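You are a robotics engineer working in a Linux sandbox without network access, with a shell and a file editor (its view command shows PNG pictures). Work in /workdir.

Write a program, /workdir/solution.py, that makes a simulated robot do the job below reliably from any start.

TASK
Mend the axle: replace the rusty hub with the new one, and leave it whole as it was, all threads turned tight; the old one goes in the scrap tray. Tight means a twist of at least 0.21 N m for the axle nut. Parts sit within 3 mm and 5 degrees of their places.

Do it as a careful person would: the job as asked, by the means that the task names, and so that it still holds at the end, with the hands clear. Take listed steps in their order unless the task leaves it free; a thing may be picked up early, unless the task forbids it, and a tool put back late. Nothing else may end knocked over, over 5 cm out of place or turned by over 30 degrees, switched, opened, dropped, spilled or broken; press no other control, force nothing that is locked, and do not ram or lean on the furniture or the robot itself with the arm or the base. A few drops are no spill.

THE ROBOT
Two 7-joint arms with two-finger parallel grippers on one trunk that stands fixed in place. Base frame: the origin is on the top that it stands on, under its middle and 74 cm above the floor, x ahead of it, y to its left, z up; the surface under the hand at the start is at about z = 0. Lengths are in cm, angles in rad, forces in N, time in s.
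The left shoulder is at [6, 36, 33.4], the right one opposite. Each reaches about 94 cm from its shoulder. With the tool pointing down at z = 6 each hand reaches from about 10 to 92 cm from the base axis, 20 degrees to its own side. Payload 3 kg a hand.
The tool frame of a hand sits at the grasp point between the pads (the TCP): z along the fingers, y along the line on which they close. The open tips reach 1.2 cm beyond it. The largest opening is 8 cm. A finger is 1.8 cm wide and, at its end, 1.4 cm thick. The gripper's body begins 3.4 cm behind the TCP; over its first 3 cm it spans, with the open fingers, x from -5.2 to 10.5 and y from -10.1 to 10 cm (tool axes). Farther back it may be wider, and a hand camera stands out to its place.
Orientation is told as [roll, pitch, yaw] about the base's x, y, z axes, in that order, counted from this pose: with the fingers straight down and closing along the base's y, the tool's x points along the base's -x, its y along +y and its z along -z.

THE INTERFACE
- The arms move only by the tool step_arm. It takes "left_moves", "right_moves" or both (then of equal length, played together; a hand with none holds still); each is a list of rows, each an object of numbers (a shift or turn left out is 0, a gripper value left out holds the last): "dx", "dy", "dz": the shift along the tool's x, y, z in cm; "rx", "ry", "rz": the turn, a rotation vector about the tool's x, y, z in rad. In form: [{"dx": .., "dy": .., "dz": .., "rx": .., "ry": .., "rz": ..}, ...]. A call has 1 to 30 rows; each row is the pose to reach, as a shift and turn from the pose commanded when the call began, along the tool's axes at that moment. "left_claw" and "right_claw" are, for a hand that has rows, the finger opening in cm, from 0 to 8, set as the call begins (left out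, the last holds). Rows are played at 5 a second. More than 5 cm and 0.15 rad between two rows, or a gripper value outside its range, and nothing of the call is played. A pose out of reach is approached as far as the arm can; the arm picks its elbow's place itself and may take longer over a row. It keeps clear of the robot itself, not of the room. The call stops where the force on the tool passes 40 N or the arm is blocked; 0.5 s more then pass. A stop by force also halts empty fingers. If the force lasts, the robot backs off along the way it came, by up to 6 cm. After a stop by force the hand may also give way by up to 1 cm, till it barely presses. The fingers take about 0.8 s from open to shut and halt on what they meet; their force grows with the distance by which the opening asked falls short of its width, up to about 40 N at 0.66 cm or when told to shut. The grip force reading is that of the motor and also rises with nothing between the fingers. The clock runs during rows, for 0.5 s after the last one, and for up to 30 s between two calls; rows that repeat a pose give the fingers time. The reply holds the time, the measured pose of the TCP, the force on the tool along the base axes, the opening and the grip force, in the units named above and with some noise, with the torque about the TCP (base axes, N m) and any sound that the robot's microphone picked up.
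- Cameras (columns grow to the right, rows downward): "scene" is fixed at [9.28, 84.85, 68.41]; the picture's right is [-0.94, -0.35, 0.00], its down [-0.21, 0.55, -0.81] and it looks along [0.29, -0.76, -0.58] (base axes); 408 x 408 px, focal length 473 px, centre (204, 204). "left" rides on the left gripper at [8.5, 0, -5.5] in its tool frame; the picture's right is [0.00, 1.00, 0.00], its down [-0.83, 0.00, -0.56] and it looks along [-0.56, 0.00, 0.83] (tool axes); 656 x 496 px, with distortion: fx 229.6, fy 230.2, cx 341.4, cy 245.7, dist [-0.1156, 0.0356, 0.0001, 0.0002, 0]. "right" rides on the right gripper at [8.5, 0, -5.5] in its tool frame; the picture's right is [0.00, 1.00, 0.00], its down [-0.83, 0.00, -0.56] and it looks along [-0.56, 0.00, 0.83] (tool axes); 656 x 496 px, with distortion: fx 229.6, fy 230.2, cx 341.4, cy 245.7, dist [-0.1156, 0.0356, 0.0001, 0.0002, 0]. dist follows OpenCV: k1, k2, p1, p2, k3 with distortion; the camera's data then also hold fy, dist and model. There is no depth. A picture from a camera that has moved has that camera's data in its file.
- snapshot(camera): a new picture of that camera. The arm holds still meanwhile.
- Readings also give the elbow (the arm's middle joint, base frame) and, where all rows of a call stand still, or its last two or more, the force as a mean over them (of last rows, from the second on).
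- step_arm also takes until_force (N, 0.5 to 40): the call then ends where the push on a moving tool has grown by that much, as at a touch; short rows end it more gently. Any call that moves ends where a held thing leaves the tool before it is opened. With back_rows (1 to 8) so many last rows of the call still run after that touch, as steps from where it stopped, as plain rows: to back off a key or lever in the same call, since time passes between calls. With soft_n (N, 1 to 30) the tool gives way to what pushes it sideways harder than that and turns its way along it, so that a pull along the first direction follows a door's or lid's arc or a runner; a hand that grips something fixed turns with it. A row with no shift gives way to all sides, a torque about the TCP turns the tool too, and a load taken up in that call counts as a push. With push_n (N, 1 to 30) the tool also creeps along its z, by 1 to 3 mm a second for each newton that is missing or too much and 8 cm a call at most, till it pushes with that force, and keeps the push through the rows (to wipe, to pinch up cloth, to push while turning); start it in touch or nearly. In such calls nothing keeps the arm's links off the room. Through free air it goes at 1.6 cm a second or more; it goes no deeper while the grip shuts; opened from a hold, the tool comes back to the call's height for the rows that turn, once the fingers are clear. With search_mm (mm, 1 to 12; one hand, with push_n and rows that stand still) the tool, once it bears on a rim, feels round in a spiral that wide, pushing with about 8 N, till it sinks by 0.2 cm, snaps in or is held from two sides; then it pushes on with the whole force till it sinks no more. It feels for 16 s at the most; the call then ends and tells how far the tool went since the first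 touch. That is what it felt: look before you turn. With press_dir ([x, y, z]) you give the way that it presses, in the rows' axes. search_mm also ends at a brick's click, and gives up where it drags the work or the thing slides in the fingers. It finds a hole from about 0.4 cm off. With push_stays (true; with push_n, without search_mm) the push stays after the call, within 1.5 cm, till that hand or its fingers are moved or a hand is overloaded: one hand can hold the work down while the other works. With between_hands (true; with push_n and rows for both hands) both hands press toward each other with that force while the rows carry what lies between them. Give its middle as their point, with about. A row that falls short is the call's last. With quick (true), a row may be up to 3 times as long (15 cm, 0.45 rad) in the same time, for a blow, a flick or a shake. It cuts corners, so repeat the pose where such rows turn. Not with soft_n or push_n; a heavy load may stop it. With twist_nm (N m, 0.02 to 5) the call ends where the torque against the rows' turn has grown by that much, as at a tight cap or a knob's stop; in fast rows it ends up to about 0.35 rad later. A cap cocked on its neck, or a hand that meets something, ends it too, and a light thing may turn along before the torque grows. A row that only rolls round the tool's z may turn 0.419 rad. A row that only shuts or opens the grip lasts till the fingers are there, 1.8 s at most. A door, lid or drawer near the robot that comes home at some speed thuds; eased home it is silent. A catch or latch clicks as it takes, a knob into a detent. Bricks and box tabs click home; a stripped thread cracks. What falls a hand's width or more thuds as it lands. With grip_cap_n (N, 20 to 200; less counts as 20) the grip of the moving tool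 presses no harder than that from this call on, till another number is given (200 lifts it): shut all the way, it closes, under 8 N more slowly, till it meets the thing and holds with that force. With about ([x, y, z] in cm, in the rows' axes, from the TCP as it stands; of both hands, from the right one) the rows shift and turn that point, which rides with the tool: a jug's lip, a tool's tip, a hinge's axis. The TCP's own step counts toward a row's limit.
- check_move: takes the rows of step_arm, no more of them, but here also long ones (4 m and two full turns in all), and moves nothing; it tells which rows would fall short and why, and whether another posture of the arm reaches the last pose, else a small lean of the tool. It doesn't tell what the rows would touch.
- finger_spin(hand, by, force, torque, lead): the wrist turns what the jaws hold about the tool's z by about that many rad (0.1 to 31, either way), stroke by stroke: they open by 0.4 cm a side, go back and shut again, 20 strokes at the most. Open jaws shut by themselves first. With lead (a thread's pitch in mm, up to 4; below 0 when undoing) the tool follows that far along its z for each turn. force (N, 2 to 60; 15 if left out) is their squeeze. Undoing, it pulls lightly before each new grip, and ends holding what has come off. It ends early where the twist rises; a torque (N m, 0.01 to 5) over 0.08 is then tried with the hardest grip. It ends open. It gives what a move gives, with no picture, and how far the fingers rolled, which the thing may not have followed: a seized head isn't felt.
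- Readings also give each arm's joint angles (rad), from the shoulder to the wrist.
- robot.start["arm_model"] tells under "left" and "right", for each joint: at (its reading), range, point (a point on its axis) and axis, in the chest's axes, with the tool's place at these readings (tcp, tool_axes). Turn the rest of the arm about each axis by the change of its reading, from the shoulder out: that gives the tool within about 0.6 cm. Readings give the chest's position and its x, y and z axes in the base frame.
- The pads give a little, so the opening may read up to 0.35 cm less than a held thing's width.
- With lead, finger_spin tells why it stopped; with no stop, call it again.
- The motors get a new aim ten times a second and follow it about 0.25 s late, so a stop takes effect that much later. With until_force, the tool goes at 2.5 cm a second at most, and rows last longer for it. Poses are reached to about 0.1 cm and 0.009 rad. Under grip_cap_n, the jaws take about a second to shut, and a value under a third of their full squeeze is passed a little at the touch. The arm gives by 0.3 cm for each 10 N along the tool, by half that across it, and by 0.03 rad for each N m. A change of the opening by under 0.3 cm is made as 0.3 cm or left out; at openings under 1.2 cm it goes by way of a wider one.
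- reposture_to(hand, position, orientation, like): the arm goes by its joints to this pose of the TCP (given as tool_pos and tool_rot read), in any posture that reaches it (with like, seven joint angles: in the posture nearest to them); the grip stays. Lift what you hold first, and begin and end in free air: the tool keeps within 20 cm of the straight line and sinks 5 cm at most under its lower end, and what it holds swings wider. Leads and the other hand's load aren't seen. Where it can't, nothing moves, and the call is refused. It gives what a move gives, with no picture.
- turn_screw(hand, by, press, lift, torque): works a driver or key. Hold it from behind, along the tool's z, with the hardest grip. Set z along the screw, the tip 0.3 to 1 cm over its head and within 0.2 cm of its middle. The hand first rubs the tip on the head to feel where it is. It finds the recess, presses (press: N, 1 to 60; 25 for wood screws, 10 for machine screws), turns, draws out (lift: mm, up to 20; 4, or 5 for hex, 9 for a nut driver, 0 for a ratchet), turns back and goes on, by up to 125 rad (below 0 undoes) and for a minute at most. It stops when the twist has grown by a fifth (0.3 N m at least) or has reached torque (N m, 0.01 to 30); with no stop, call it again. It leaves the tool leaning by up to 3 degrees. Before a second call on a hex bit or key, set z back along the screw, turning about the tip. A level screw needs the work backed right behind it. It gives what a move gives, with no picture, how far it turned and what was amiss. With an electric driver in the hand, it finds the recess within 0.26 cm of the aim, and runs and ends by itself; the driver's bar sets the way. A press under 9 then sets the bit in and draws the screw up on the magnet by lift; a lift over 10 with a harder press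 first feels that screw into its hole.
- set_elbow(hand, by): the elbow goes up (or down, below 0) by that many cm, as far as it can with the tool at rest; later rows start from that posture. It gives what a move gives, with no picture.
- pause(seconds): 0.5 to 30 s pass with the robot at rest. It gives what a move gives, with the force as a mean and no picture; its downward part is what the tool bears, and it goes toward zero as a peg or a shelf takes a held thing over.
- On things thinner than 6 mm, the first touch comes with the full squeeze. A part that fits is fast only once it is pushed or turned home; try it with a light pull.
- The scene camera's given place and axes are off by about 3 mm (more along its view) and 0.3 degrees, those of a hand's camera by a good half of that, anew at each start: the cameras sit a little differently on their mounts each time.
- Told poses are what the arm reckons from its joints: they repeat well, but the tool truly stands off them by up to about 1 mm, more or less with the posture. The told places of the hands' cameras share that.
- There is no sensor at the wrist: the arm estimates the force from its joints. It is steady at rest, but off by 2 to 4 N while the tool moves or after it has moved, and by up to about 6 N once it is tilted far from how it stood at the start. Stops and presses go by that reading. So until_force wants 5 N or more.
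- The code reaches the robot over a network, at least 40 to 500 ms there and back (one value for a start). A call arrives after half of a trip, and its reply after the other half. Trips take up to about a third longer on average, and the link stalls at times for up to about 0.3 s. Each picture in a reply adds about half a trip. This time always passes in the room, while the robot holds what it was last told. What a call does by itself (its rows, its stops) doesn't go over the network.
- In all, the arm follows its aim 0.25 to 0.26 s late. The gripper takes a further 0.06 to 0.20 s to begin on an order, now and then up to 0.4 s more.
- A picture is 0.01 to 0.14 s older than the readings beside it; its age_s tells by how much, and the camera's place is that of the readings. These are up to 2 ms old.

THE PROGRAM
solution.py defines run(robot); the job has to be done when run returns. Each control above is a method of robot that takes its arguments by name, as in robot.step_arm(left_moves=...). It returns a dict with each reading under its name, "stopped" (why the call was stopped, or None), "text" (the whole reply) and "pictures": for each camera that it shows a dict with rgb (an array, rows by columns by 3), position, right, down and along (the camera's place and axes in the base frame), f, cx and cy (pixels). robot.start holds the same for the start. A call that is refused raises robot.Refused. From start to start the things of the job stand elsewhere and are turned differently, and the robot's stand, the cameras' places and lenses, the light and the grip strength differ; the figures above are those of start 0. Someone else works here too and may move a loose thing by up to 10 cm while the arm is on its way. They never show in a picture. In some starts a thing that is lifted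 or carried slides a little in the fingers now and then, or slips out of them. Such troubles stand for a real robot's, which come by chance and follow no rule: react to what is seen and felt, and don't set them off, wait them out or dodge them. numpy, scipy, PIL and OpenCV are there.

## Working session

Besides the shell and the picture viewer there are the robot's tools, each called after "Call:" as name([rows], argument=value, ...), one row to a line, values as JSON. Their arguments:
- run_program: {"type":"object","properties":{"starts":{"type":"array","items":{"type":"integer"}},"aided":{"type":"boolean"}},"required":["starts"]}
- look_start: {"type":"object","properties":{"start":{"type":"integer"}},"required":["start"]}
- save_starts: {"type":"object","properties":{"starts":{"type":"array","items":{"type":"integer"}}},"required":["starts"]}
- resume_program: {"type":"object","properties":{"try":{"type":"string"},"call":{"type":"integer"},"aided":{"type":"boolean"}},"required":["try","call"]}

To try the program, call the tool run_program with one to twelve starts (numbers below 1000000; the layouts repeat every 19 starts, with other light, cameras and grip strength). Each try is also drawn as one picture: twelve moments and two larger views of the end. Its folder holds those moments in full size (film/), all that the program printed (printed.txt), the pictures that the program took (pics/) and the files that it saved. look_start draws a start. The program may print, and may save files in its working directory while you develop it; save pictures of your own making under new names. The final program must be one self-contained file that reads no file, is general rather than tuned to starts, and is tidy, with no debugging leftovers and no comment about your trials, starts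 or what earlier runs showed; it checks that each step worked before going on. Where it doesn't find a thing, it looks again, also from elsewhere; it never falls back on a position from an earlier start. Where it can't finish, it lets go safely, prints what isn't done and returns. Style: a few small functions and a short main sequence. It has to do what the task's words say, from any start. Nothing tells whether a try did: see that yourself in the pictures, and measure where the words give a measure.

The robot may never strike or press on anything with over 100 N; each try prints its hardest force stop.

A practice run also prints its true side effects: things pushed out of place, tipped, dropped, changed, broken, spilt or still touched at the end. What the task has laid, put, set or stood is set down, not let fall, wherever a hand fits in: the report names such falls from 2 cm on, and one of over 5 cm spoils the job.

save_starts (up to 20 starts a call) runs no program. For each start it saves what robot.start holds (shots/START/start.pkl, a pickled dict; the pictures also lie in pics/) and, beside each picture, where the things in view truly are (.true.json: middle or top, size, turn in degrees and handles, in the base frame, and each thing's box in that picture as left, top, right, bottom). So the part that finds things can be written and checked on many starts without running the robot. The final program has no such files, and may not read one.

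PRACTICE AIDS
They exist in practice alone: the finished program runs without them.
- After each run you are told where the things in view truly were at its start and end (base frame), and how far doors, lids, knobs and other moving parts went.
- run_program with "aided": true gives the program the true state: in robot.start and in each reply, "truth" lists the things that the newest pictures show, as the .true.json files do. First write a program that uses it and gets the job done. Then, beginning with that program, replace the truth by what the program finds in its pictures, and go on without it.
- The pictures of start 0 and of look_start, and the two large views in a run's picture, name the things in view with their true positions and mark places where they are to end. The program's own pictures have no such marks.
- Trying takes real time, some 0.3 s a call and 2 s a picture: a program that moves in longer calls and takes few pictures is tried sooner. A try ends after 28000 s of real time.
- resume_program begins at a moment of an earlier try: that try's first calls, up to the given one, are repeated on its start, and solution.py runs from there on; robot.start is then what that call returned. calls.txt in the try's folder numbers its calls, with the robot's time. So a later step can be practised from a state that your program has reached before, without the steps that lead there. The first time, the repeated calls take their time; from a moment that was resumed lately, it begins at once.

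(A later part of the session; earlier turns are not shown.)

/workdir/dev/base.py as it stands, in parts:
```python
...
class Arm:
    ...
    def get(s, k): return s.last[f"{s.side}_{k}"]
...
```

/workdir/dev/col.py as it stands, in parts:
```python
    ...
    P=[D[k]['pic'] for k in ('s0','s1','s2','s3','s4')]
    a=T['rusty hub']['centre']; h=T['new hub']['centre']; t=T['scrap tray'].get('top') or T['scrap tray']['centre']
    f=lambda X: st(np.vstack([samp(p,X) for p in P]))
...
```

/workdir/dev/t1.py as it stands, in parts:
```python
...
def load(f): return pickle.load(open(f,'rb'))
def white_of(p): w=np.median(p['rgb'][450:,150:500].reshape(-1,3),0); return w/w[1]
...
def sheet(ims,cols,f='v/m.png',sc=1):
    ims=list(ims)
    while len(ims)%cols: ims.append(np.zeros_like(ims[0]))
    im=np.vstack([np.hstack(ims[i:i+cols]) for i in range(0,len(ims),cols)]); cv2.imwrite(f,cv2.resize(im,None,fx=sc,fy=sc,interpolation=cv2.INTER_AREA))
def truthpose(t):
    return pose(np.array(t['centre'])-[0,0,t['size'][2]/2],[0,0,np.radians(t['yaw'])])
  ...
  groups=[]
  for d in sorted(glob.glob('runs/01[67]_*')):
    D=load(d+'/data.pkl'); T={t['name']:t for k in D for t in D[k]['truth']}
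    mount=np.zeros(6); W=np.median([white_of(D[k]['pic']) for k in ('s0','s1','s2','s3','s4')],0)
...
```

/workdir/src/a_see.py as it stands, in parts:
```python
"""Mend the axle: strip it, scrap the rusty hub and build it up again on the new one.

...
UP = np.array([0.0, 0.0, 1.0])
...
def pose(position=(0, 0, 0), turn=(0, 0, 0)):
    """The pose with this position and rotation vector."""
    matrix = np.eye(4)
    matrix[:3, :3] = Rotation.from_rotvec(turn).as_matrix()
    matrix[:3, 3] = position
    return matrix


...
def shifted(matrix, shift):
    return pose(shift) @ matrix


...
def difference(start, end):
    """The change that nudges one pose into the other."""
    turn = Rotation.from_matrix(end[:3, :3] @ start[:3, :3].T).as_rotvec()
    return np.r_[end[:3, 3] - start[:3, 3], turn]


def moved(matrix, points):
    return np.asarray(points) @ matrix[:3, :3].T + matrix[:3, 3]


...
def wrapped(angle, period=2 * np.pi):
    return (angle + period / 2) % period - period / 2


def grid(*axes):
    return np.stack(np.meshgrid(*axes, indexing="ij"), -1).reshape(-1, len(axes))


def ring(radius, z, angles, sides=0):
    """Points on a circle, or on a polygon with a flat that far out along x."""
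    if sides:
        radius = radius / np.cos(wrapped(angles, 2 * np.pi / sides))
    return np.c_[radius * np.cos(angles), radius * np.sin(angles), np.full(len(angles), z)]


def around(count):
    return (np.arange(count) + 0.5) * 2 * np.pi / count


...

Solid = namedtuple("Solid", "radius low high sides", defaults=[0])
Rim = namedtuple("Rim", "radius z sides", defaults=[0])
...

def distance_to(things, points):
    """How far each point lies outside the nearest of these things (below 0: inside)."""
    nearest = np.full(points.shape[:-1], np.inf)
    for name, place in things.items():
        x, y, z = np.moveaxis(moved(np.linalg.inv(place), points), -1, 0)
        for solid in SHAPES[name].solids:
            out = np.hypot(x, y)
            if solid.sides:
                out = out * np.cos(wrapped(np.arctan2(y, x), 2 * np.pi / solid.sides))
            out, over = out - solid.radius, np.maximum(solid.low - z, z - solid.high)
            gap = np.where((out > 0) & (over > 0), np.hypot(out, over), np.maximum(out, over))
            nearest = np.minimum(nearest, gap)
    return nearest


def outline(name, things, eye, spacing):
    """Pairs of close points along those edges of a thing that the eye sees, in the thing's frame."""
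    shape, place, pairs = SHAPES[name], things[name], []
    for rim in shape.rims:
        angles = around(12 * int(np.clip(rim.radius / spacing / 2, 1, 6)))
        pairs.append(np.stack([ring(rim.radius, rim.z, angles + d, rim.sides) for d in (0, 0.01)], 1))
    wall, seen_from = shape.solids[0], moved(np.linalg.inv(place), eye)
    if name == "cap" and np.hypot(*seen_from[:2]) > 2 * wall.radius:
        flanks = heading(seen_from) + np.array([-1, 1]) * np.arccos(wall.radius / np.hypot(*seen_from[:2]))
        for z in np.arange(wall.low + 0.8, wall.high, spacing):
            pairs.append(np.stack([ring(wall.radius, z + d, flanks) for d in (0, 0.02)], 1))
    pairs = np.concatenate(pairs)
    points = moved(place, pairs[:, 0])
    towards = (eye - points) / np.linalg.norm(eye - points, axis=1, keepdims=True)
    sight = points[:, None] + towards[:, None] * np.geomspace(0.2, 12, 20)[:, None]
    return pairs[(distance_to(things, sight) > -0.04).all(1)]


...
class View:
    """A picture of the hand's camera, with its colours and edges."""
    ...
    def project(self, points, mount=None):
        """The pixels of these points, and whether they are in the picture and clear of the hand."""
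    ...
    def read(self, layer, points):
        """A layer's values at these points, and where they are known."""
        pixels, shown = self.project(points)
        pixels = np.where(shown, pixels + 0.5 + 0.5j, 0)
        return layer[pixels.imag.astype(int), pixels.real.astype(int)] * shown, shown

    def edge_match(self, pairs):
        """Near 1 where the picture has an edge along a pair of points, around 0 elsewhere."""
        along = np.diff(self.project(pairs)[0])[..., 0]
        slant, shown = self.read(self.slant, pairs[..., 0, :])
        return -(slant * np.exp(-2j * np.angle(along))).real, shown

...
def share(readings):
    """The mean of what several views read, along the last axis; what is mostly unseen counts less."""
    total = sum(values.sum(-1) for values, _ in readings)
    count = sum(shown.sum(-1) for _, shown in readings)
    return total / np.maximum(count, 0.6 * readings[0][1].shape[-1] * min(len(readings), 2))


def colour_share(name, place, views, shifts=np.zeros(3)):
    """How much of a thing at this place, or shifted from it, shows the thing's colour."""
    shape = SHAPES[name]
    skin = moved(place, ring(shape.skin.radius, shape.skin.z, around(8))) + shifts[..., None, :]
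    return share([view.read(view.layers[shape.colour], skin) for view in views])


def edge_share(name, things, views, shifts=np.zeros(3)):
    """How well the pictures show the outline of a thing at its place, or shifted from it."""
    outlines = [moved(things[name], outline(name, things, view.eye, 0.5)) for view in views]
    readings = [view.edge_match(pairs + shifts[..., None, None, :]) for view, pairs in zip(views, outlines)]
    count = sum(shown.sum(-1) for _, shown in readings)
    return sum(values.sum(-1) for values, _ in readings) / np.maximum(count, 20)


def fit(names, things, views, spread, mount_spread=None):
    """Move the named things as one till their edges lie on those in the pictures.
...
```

View /workdir/v/m.png

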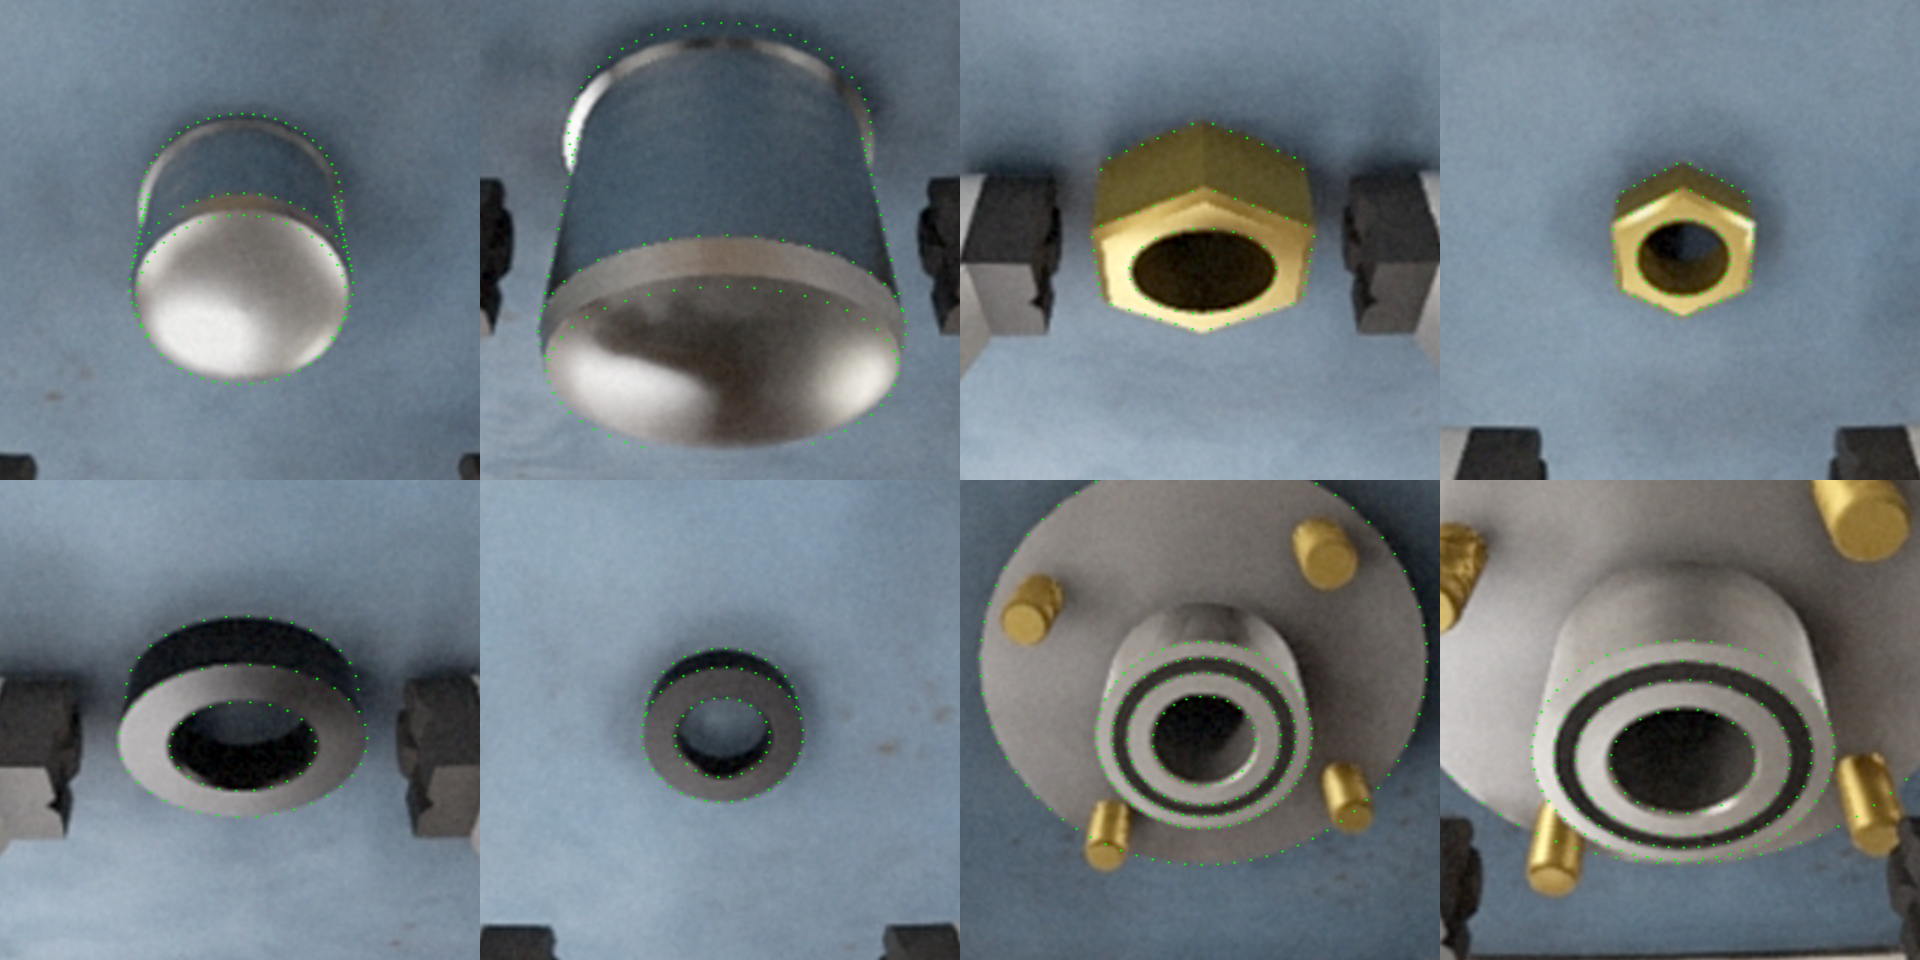

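```bash
cd /workdir; python3 - <<'E'
s=open('src/a_see.py').read()
a=s.index('Solid = namedtuple'); b=s.index('def distance_to')
s=s[:a]+'''Solid = namedtuple("Solid", "radius low high sides at", defaults=[0, (0, 0)])
Rim = namedtuple("Rim", "radius z sides at", defaults=[0, (0, 0)])
Shape = namedtuple("Shape", "solids rims colour skin period")

STUDS = grid([-3.54, 3.54], [-3.54, 3.54])
HUB_SOLIDS = [Solid(2.6, 0, 5.2), Solid(6.1, 1.8, 2.6)] + [Solid(0.55, 2.6, 4.4, at=at) for at in STUDS]
HUB_RIMS = ([Rim(6.1, 2.6), Rim(2.6, 5.2), Rim(2.22, 5.2), Rim(1.85, 5.2), Rim(1.25, 5.2)]
            + [Rim(0.55, 4.4, at=at) for at in STUDS])
SHAPES = {
    "axle": Shape([Solid(7.5, 0, 0.8, 4), Solid(7.4, 4.2, 4.9), Solid(2.0, 0, 6.2), Solid(1.2, 0, 10.6),
                   Solid(1.0, 0, 13.3), Solid(0.42, 0, 15.2)],
                  [Rim(7.5, 0.8, 4), Rim(7.4, 4.93), Rim(2.0, 6.2)], "rust", Rim(8.5, 0.8), np.pi / 2),
    "rusty hub": Shape(HUB_SOLIDS, HUB_RIMS, "rust", Rim(4.4, 2.6), np.pi / 2),
    "new hub": Shape(HUB_SOLIDS, HUB_RIMS, "grey", Rim(4.0, 2.6), np.pi / 2),
    "spacer": Shape([Solid(1.8, 0, 0.9)], [Rim(1.8, 0), Rim(1.8, 0.9), Rim(1.07, 0.9)],
                    "grey", Rim(1.4, 0.45), 0),
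    "nut": Shape([Solid(1.5, 0, 1.3, 6)], [Rim(1.5, 0.1, 6), Rim(1.5, 1.3, 6), Rim(1.0, 1.4)],
                 "yellow", Rim(1.25, 0.7), np.pi / 3),
    "cap": Shape([Solid(2.35, 0, 3.9), Solid(2.2, 0, 4.27)], [Rim(2.56, 0.63), Rim(2.35, 3.9), Rim(2.2, 4.27)],
                 "grey", Rim(1.2, 3.0), 0),
    "tray": Shape([Solid(9.5, 0, 0.4, 4)], [Rim(9.5, 3.5, 4)], "yellow", Rim(5.5, 0.4), np.pi / 2),
}


def rim_points(rim, angles):
    return ring(rim.radius, rim.z, angles, rim.sides) + np.r_[rim.at, 0]


'''+s[b:]
s=s.replace("out = np.hypot(x, y)\n","out = np.hypot(x - solid.at[0], y - solid.at[1])\n")
s=s.replace("np.stack([ring(rim.radius, rim.z, angles + d, rim.sides) for d in (0, 0.01)], 1)","np.stack([rim_points(rim, angles + d) for d in (0, 0.01)], 1)")
s=s.replace("ring(shape.skin.radius, shape.skin.z, around(8))","rim_points(shape.skin, around(8))")
s+='''

def best_shift(name, things, views, shifts):
    """The thing's place, shifted to where its outline matches best."""
    return shifted(things[name], shifts[edge_share(name, things, views, shifts).argmax()])


def best_turn(name, things, views):
    """The thing's place, turned about its own axis to where its outline matches best."""
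    period = SHAPES[name].period
    turns = [things[name] @ pose(turn=angle * UP) for angle in np.arange(-period / 2, period / 2, 0.05)]
    return max(turns, key=lambda turn: edge_share(name, things | {name: turn}, views), default=things[name])


def search(name, rests, spots, views):
    """Where among the spots, lying in which of these ways, a thing shows best: (score, place) for each way."""
    found = []
    for rest in rests:
        colour = colour_share(name, rest, views, spots)
        likely = np.argsort(-colour)[:min(3000, max(1, np.sum(colour > 0.4)))]
        pairs = moved(rest, outline(name, {name: rest}, 100 * UP, 0.7))
        edges = share([view.edge_match(pairs + spots[likely, None, None]) for view in views])
        score = edges * np.minimum(colour[likely] / 0.7, 1)
        found.append((score.max(), shifted(rest, spots[likely[score.argmax()]])))
    return sorted(found, key=lambda item: -item[0])


def map_obstacles(views, things):
    """Points that fill whatever else stands on the table, and the spots where the table is bare.

    Space is empty wherever some picture shows the table, or a known thing, behind it.
    """
    xs, ys, zs = np.arange(-5, 85.0), np.arange(-55, 75.0), np.arange(0, 30.0)
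    cells = grid(xs, ys, zs)
    empty, seen = np.zeros(len(cells), bool), np.zeros(len(cells), bool)
    for view in views:
        behind = cv2.morphologyEx(view.layers["table"].astype(np.uint8), cv2.MORPH_OPEN, np.ones((5, 5)))
        for name, place in things.items():
            for solid in SHAPES[name].solids:
                hull = [ring(solid.radius + 1.2, z, around(24), solid.sides) for z in (solid.low, solid.high + 2)]
                pixels, shown = view.project(moved(place, np.concatenate(hull)))
                if shown.any():
                    corners = np.c_[pixels.real, pixels.imag][shown].astype(np.int32)
                    cv2.fillConvexPoly(behind, cv2.convexHull(corners), 1)
        values, shown = view.read(behind, cells)
        empty, seen = empty | (values > 0), seen | shown
    empty, seen = (a.reshape(len(xs), len(ys), len(zs)) for a in (empty, seen))
    table = np.zeros(empty.shape[:2], np.uint8)
    cv2.fillConvexPoly(table, cv2.convexHull(cv2.findNonZero(empty[..., 0].astype(np.uint8))), 1)
    solid = np.zeros_like(empty)
    solid[..., 0] = ndimage.binary_opening(ndimage.binary_erosion(table, iterations=2) & ~empty[..., 0])
    for level in range(1, len(zs)):
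        below = solid[..., level - 1]
        solid[..., level] = (ndimage.binary_dilation(below) if level % 4 else below) & ~empty[..., level]
    return solid, empty[..., 0]
'''
open('src/a_see.py','w').write(s)
E
cat > dev/t3.py <<'E'
import sys; sys.path.insert(0,'dev')
from t1 import *
ims=[]
for d in sorted(glob.glob('runs/01[67]_*')):
    D=load(d+'/data.pkl'); T={t['name']:t for k in D for t in D[k]['truth']}
    mount=np.zeros(6); W=np.median([white_of(D[k]['pic']) for k in ('s0','s1','s2','s3','s4')],0)
    t0=time.process_time()
    V=[View(D[f's{i}']['pic'],8,mount,W) for i in range(5)]
    spots=grid(np.arange(5,65,.5),np.arange(-42,62,.5),[0.]); things={}; o=d[-7:]
    tr=T['scrap tray']; tru={'rusty hub':truthpose(T['rusty hub']),'new hub':truthpose(T['new hub']),'tray':pose(np.r_[(tr.get('top') or tr['centre'])[:2],0],[0,0,np.radians(tr['yaw'])])}
    for n,rests in (('rusty hub',[pose([0,0,6.2])]),('new hub',[pose()]),('tray',[pose(turn=a*UP) for a in np.arange(0,np.pi/2,.1)])):
        sc,P=search(n,rests,spots,V)[0]; things[n]=P; things[n]=best_turn(n,things,V); things|=fit([n],things,V,[.5,.5,.1,.002,.002,.1])
        e=difference(tru[n],things[n]); o+=f" | {n[:3]} {sc:.2f} {e[:3].round(1)} {wrapped(e[5],np.pi/2):.2f}"
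        far=spots[np.hypot(*(spots-P[:3,3])[:,:2].T)>4]; o+=f" 2nd {search(n,rests[::3],far,V)[0][0]:.2f}"
    things['axle']=shifted(things['rusty hub'],[0,0,-6.2]); things['cap']=shifted(things['axle'],[0,0,11.5])
    t1=time.process_time(); solid,bare=map_obstacles(V,things); print(o,round(t1-t0,1),round(time.process_time()-t1,1))
    h=(solid*np.arange(1,31)).max(2); im=cv2.applyColorMap((h*8.5).astype(np.uint8),cv2.COLORMAP_JET); im[h==0]=40; im[(h==0)&bare]=200
    im=cv2.resize(im,None,fx=4,fy=4,interpolation=cv2.INTER_NEAREST); px=lambda p:(int((p[1]+55.5)*4),int((p[0]+5.5)*4))
    for n,r in (('axle',7.5),('new hub',6.1),('tray',9.5)): cv2.circle(im,px(things[n][:3,3]),int(r*4),(0,0,0),1)
    L=T['wheel hub leaflet']; cv2.polylines(im,[np.array([px(p) for p in moved(truthpose(L),[[-21,-9.65,0],[21,-9.65,0],[21,9.65,0],[-21,9.65,0]])])],True,(255,255,255),1)
    cv2.putText(im,d[-7:],(5,15),0,.5,(255,255,255)); ims.append(im)
sheet(ims,4,sc=.95)
E
python3 dev/t3.py | sed 's/  */ /g'
```

```text
start37 | rus 0.30 [-0.2 0.2 0.2] -0.02 2nd 0.06 | new 0.51 [-0.1 0.2 0.3] -0.00 2nd 0.15 | tra 0.85 [-0.3 0.3 0.2] -0.00 2nd 0.52 6.2 0.1
_start1 | rus 0.33 [-0.1 -0. 0.1] -0.02 2nd 0.05 | new 0.48 [-0. -0.1 0.1] 0.02 2nd 0.16 | tra 0.84 [-0. 0.1 -0. ] 0.00 2nd 0.46 6.3 0.1
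start10 | rus 0.34 [-0.1 -0. 0.2] -0.00 2nd 0.05 | new 0.54 [-0.1 -0. 0.3] -0.01 2nd 0.20 | tra 0.89 [-0. -0. -0.] 0.01 2nd 0.59 6.3 0.1
start14 | rus 0.32 [-0.1 0. 0.2] -0.01 2nd 0.07 | new 0.61 [-0.1 -0. 0.3] -0.00 2nd 0.15 | tra 0.88 [0.1 0.1 0. ] 0.01 2nd 0.56 6.6 0.1
start15 | rus 0.29 [-0.2 0.2 0.4] -0.00 2nd 0.06 | new 0.55 [-0.3 0. 0.7] -0.00 2nd 0.16 | tra 0.88 [-0.2 0.3 0.2] -0.00 2nd 0.55 6.2 0.1
start17 | rus 0.31 [-0.1 -0.2 -0. ] -0.01 2nd 0.05 | new 0.54 [-0.1 -0.2 -0. ] -0.01 2nd 0.14 | tra 0.91 [-0.2 0. -0.1] -0.01 2nd 0.52 6.8 0.1
_start3 | rus 0.33 [-0.2 0.2 -0.2] -0.01 2nd 0.06 | new 0.56 [-0.2 -0. -0.1] -0.01 2nd 0.14 | tra 0.89 [-0.3 0.3 -0.1] -0.01 2nd 0.52 6.6 0.1
start31 | rus 0.31 [-0.2 0.2 0.2] -0.00 2nd 0.07 | new 0.55 [-0.3 -0. 0.4] 0.01 2nd 0.20 | tra 0.89 [-0.1 0.3 0.1] 0.00 2nd 0.48 6.4 0.1
_start5 | rus 0.28 [ 0. 0. -0.2] 0.01 2nd 0.07 | new 0.56 [-0.1 0.1 -0.2] -0.00 2nd 0.19 | tra 0.90 [ 0.1 0.2 -0.1] 0.00 2nd 0.40 7.4 0.1
_start8 | rus 0.37 [ 0.1 -0.1 -0.3] 0.00 2nd 0.06 | new 0.56 [ 0. -0.1 -0.3] 0.01 2nd 0.24 | tra 0.90 [ 0.2 -0.1 -0.3] 0.00 2nd 0.52 6.5 0.1
_start9 | rus 0.36 [-0.1 0.1 -0. ] -0.00 2nd 0.05 | new 0.53 [-0.2 0.1 0. ] 0.00 2nd 0.19 | tra 0.88 [-0. 0.3 0. ] -0.01 2nd 0.42 6.2 0.1
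```

View /workdir/v/m.png

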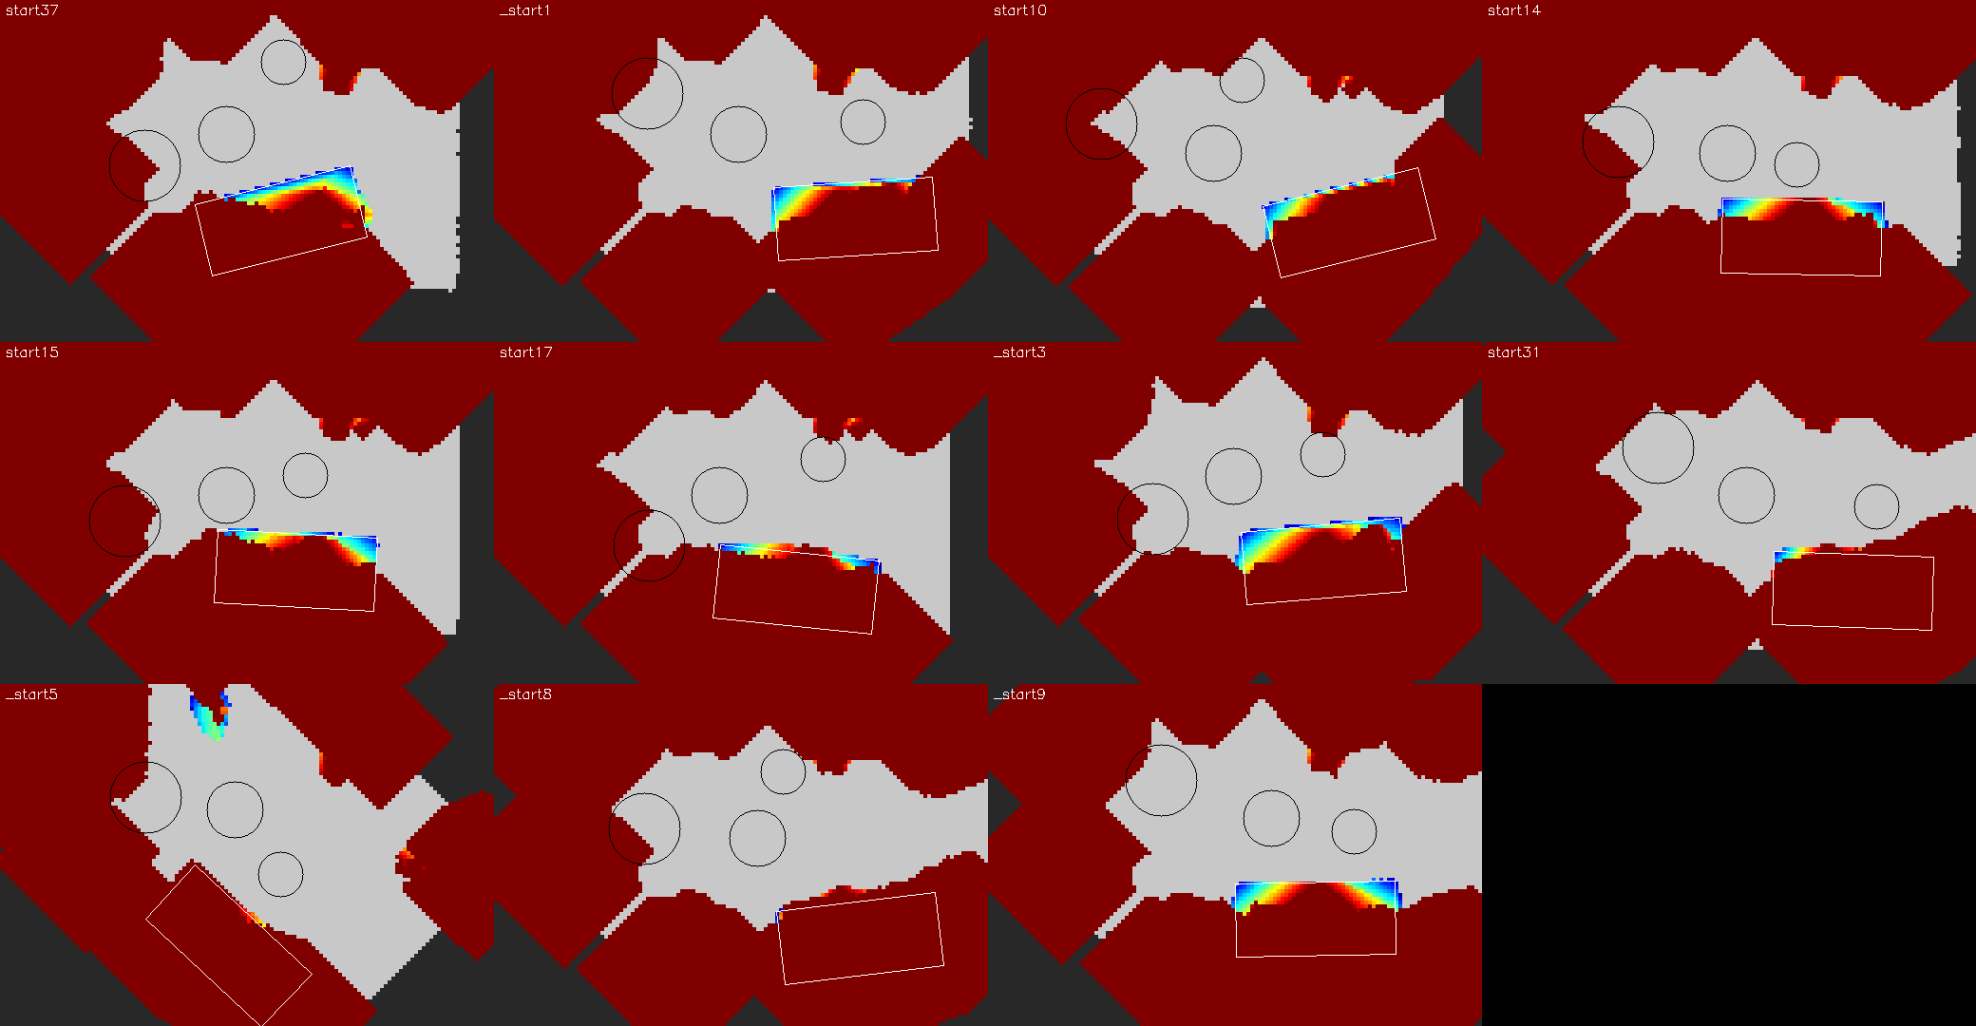

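```bash
cd /workdir; python3 - <<'E'
s=open('src/a_see.py').read()
s=s.replace("(ndimage.binary_dilation(below) if level % 4 else below)","below")
open('src/a_see.py','w').write(s)
s=open('dev/t3.py').read()
s=s.replace("""        far=spots""","""        #far=spots""")
open('dev/t3.py','w').write(s)
E
python3 dev/t3.py | tail -1
```

```text
_start9 | rus 0.36 [-0.1  0.1 -0. ] -0.00 | new 0.53 [-0.2  0.1  0. ] 0.00 | tra 0.88 [-0.   0.3  0. ] -0.01 5.1 0.1
```

View /workdir/v/m.png

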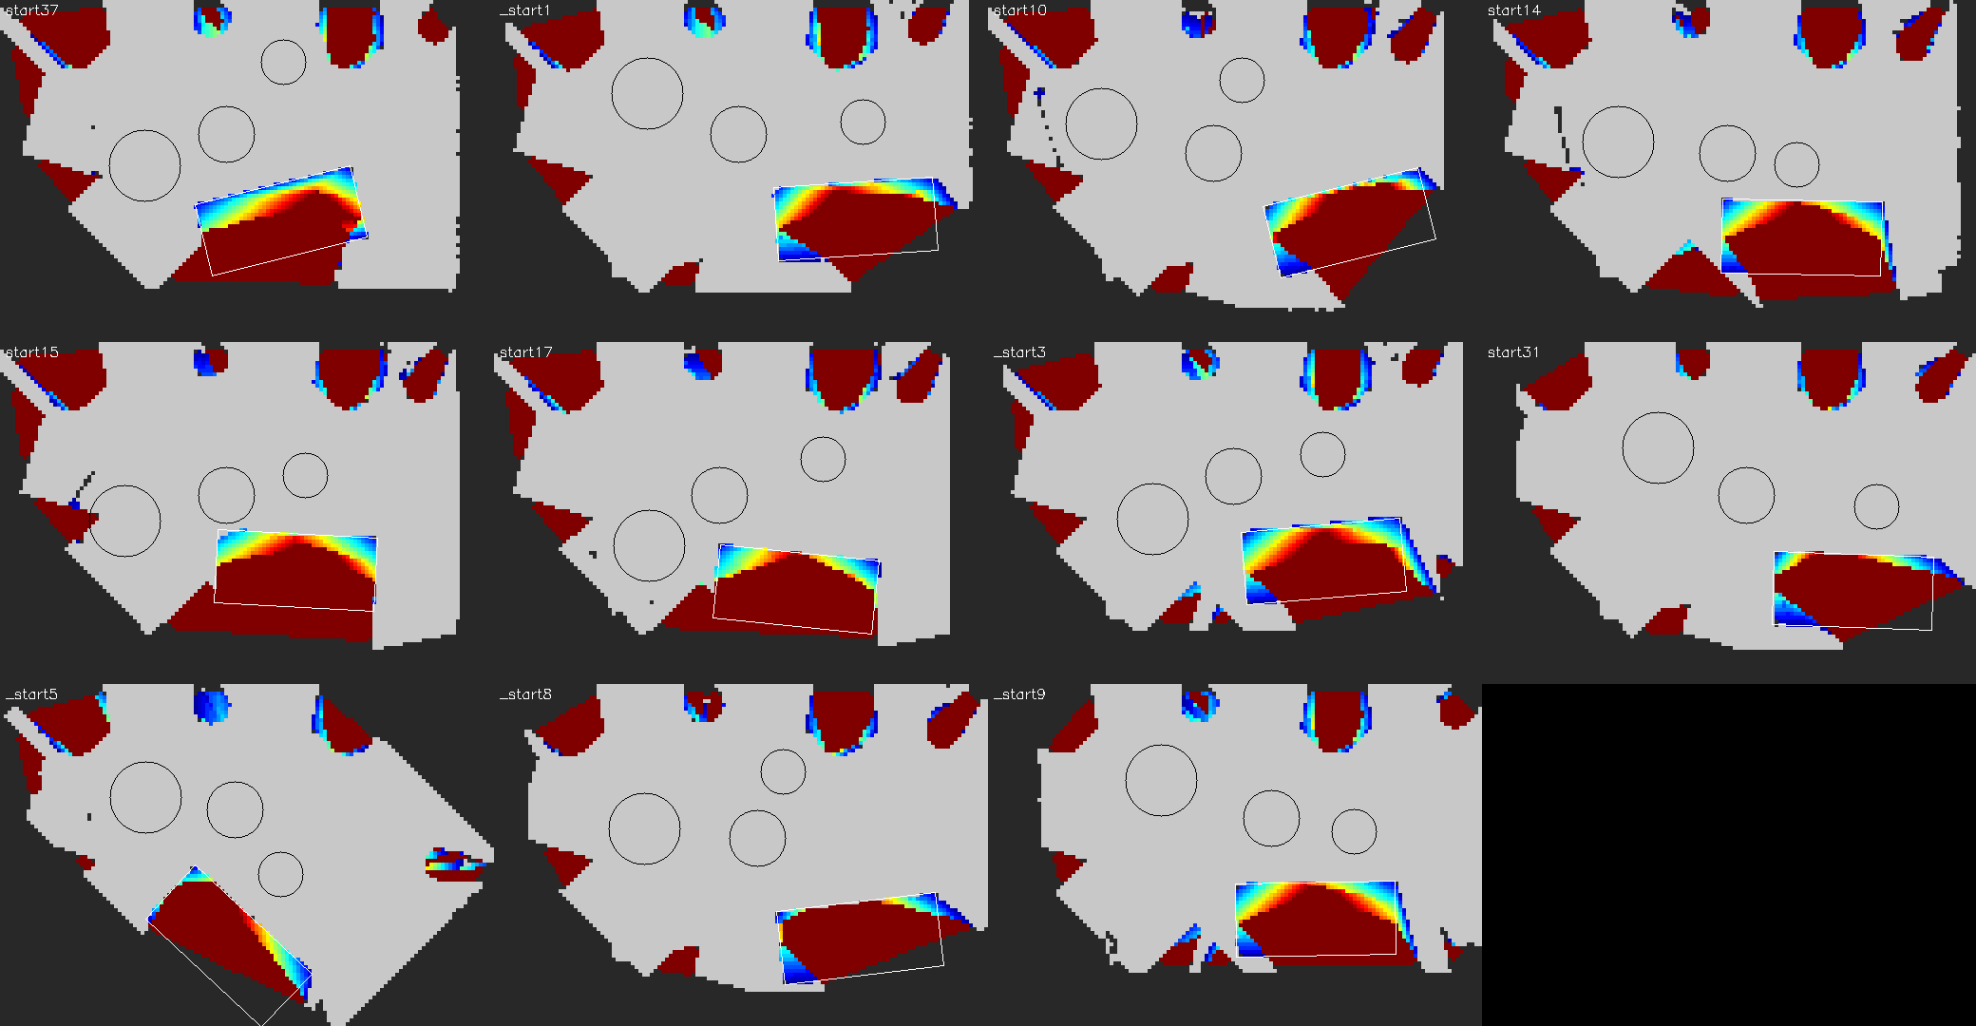

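```bash
cd /workdir; python3 - <<'E'
import json,numpy as np
for s in range(19):
    T={}
    for c in ('scene','left','right'):
        for t in json.load(open(f'shots/{s}/pics/000_{c}.true.json'))['things']: T[t['name']]=t
    g=lambda n:(T[n].get('centre') or T[n].get('top'))[:2] if n in T else [np.nan]*2
    a=g('rusty hub') if 'rusty hub' in T else g('dust cap'); r=lambda p:round(float(np.hypot(p[0]-6,p[1]-36)))if p[0]==p[0] else None
    print(s,a,r(a),g('new hub'),r(g('new hub')),g('scrap tray'),r(g('scrap tray')))
E
sed -n 1,12p runs/017_start8/log.txt | cut -c1-170; grep -h "stopped\|spin" runs/006_start0/printed.txt | cut -c1-260 | tail -8
```

```text
0 [35.0, 14.0] 36 [38.3, 37.5] 32 [26.4, -10.0] 50
1 [30.0, 9.0] 36 [26.6, 41.8] 21 [nan, nan] None
2 [35.0, 9.0] 40 [39.6, 33.0] 34 [42.3, -19.9] 67
3 [30.0, 9.0] 36 [24.3, 32.6] 19 [41.4, -12.5] 60
4 [35.0, 4.0] 43 [38.5, 22.7] 35 [nan, nan] None
5 [27.6, 6.4] 37 [44.6, 18.3] 42 [24.2, -17.2] 56
6 [30.0, 9.0] 36 [35.5, 29.2] 30 [25.2, -15.8] 55
7 [30.0, 9.0] 36 [29.5, 34.3] 24 [35.9, -15.4] 59
8 [35.0, 14.0] 36 [17.5, 20.6] 19 [nan, nan] None
9 [30.0, 19.0] 29 [33.5, 40.9] 28 [19.9, -10.1] 48
10 [35.0, 4.0] 43 [15.7, 11.3] 27 [27.1, -25.7] 65
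11 [35.0, 14.0] 36 [32.0, 32.1] 26 [nan, nan] None
12 [35.0, 14.0] 36 [38.2, 48.4] 35 [22.5, -9.5] 48
13 [35.0, 9.0] 40 [28.2, 31.8] 23 [23.8, -14.3] 53
14 [35.0, 9.0] 40 [38.1, 27.4] 33 [nan, nan] None
15 [35.0, 4.0] 43 [29.9, 24.9] 26 [41.9, -22.8] 69
16 [35.0, 9.0] 40 [34.7, 38.3] 29 [40.1, -18.9] 65
17 [35.0, 4.0] 43 [25.5, 31.3] 20 [48.2, -14.6] 66
18 [30.0, 4.0] 40 [11.1, 19.0] 18 [38.4, -17.6] 63
right [ 32 -60  48] err [-0.03  0.05 -0.05] [-0.     0.004  0.   ] q [-0.051, -0.752, -0.475, 2.281, -0.319, 1.559, 0.295] []
left [48 45 36] err [-0.02  0.01 -0.01] [ 0.002 -0.003 -0.004] q [-0.143, 0.01, -0.065, 1.948, -0.009, 1.78, -0.01] []
left [50 20 36] err [ 0.    0.01 -0.07] [-0.    -0.001 -0.004] q [0.141, 0.134, 0.208, 1.796, 0.003, 1.812, 0.054] []
left [42 -8 36] err [-0.06  0.03 -0.05] [ 0.003  0.    -0.001] q [0.543, 0.518, 0.45, 1.29, -0.112, 1.974, 0.194] []
left [26  5 36] err [-0.04  0.05 -0.02] [-0.003 -0.002  0.002] q [0.471, -0.197, 0.496, 2.157, 0.056, 1.756, -0.075] []
left [30 30 36] err [-0.05  0.07  0.02] [-0.003 -0.002  0.001] q [0.129, -0.559, 0.084, 2.506, 0.042, 1.791, -0.016] []
left [35. 14. 30.] err [-0.1   0.03 -0.07] [-0.001 -0.001 -0.   ] q [0.323, -0.215, 0.314, 2.342, 0.049, 1.503, -0.052] []
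left [35. 14. 22.] err [-0.11  0.04 -0.08] [-0.001  0.002  0.001] q [0.319, -0.056, 0.328, 2.405, 0.016, 1.34, -0.014] []
left [35. 14. 21.] err [-0.01  0.05 -0.03] [-0.002 -0.001  0.004] q [0.244, -0.391, 0.442, 2.8, 0.251, 0.712, 1.018] []
left [35. 14. 21.] err [-0.02  0.01 -0.05] [ 0.001  0.002 -0.002] q [0.442, -0.365, 0.227, 2.803, 0.124, 0.7, -0.093] []
left [35. 14. 21.] err [-0.03  0.02 -0.05] [ 0.  0. -0.] q [0.6, -0.358, 0.052, 2.805, 0.028, 0.696, -1.021] []
left [35. 14. 21.] err [-0.02  0.02 -0.07] [ 0.     0.    -0.004] q [0.759, -0.36, -0.12, 2.805, -0.066, 0.695, -1.955] []
spin       t=287.5 [35.0, 14.02, 15.01] [0.005, -0.002, 1.747] F [-0.1, 1.3, -0.7] T [-0.1, 0.04, 0.02] op 2.96 27.7 q7 2.018 it has come off its thread and is still held []
       ['fingers rolled: -4.887', 'strokes: 3', 'stopped: it has come off its thread and is still held']
```

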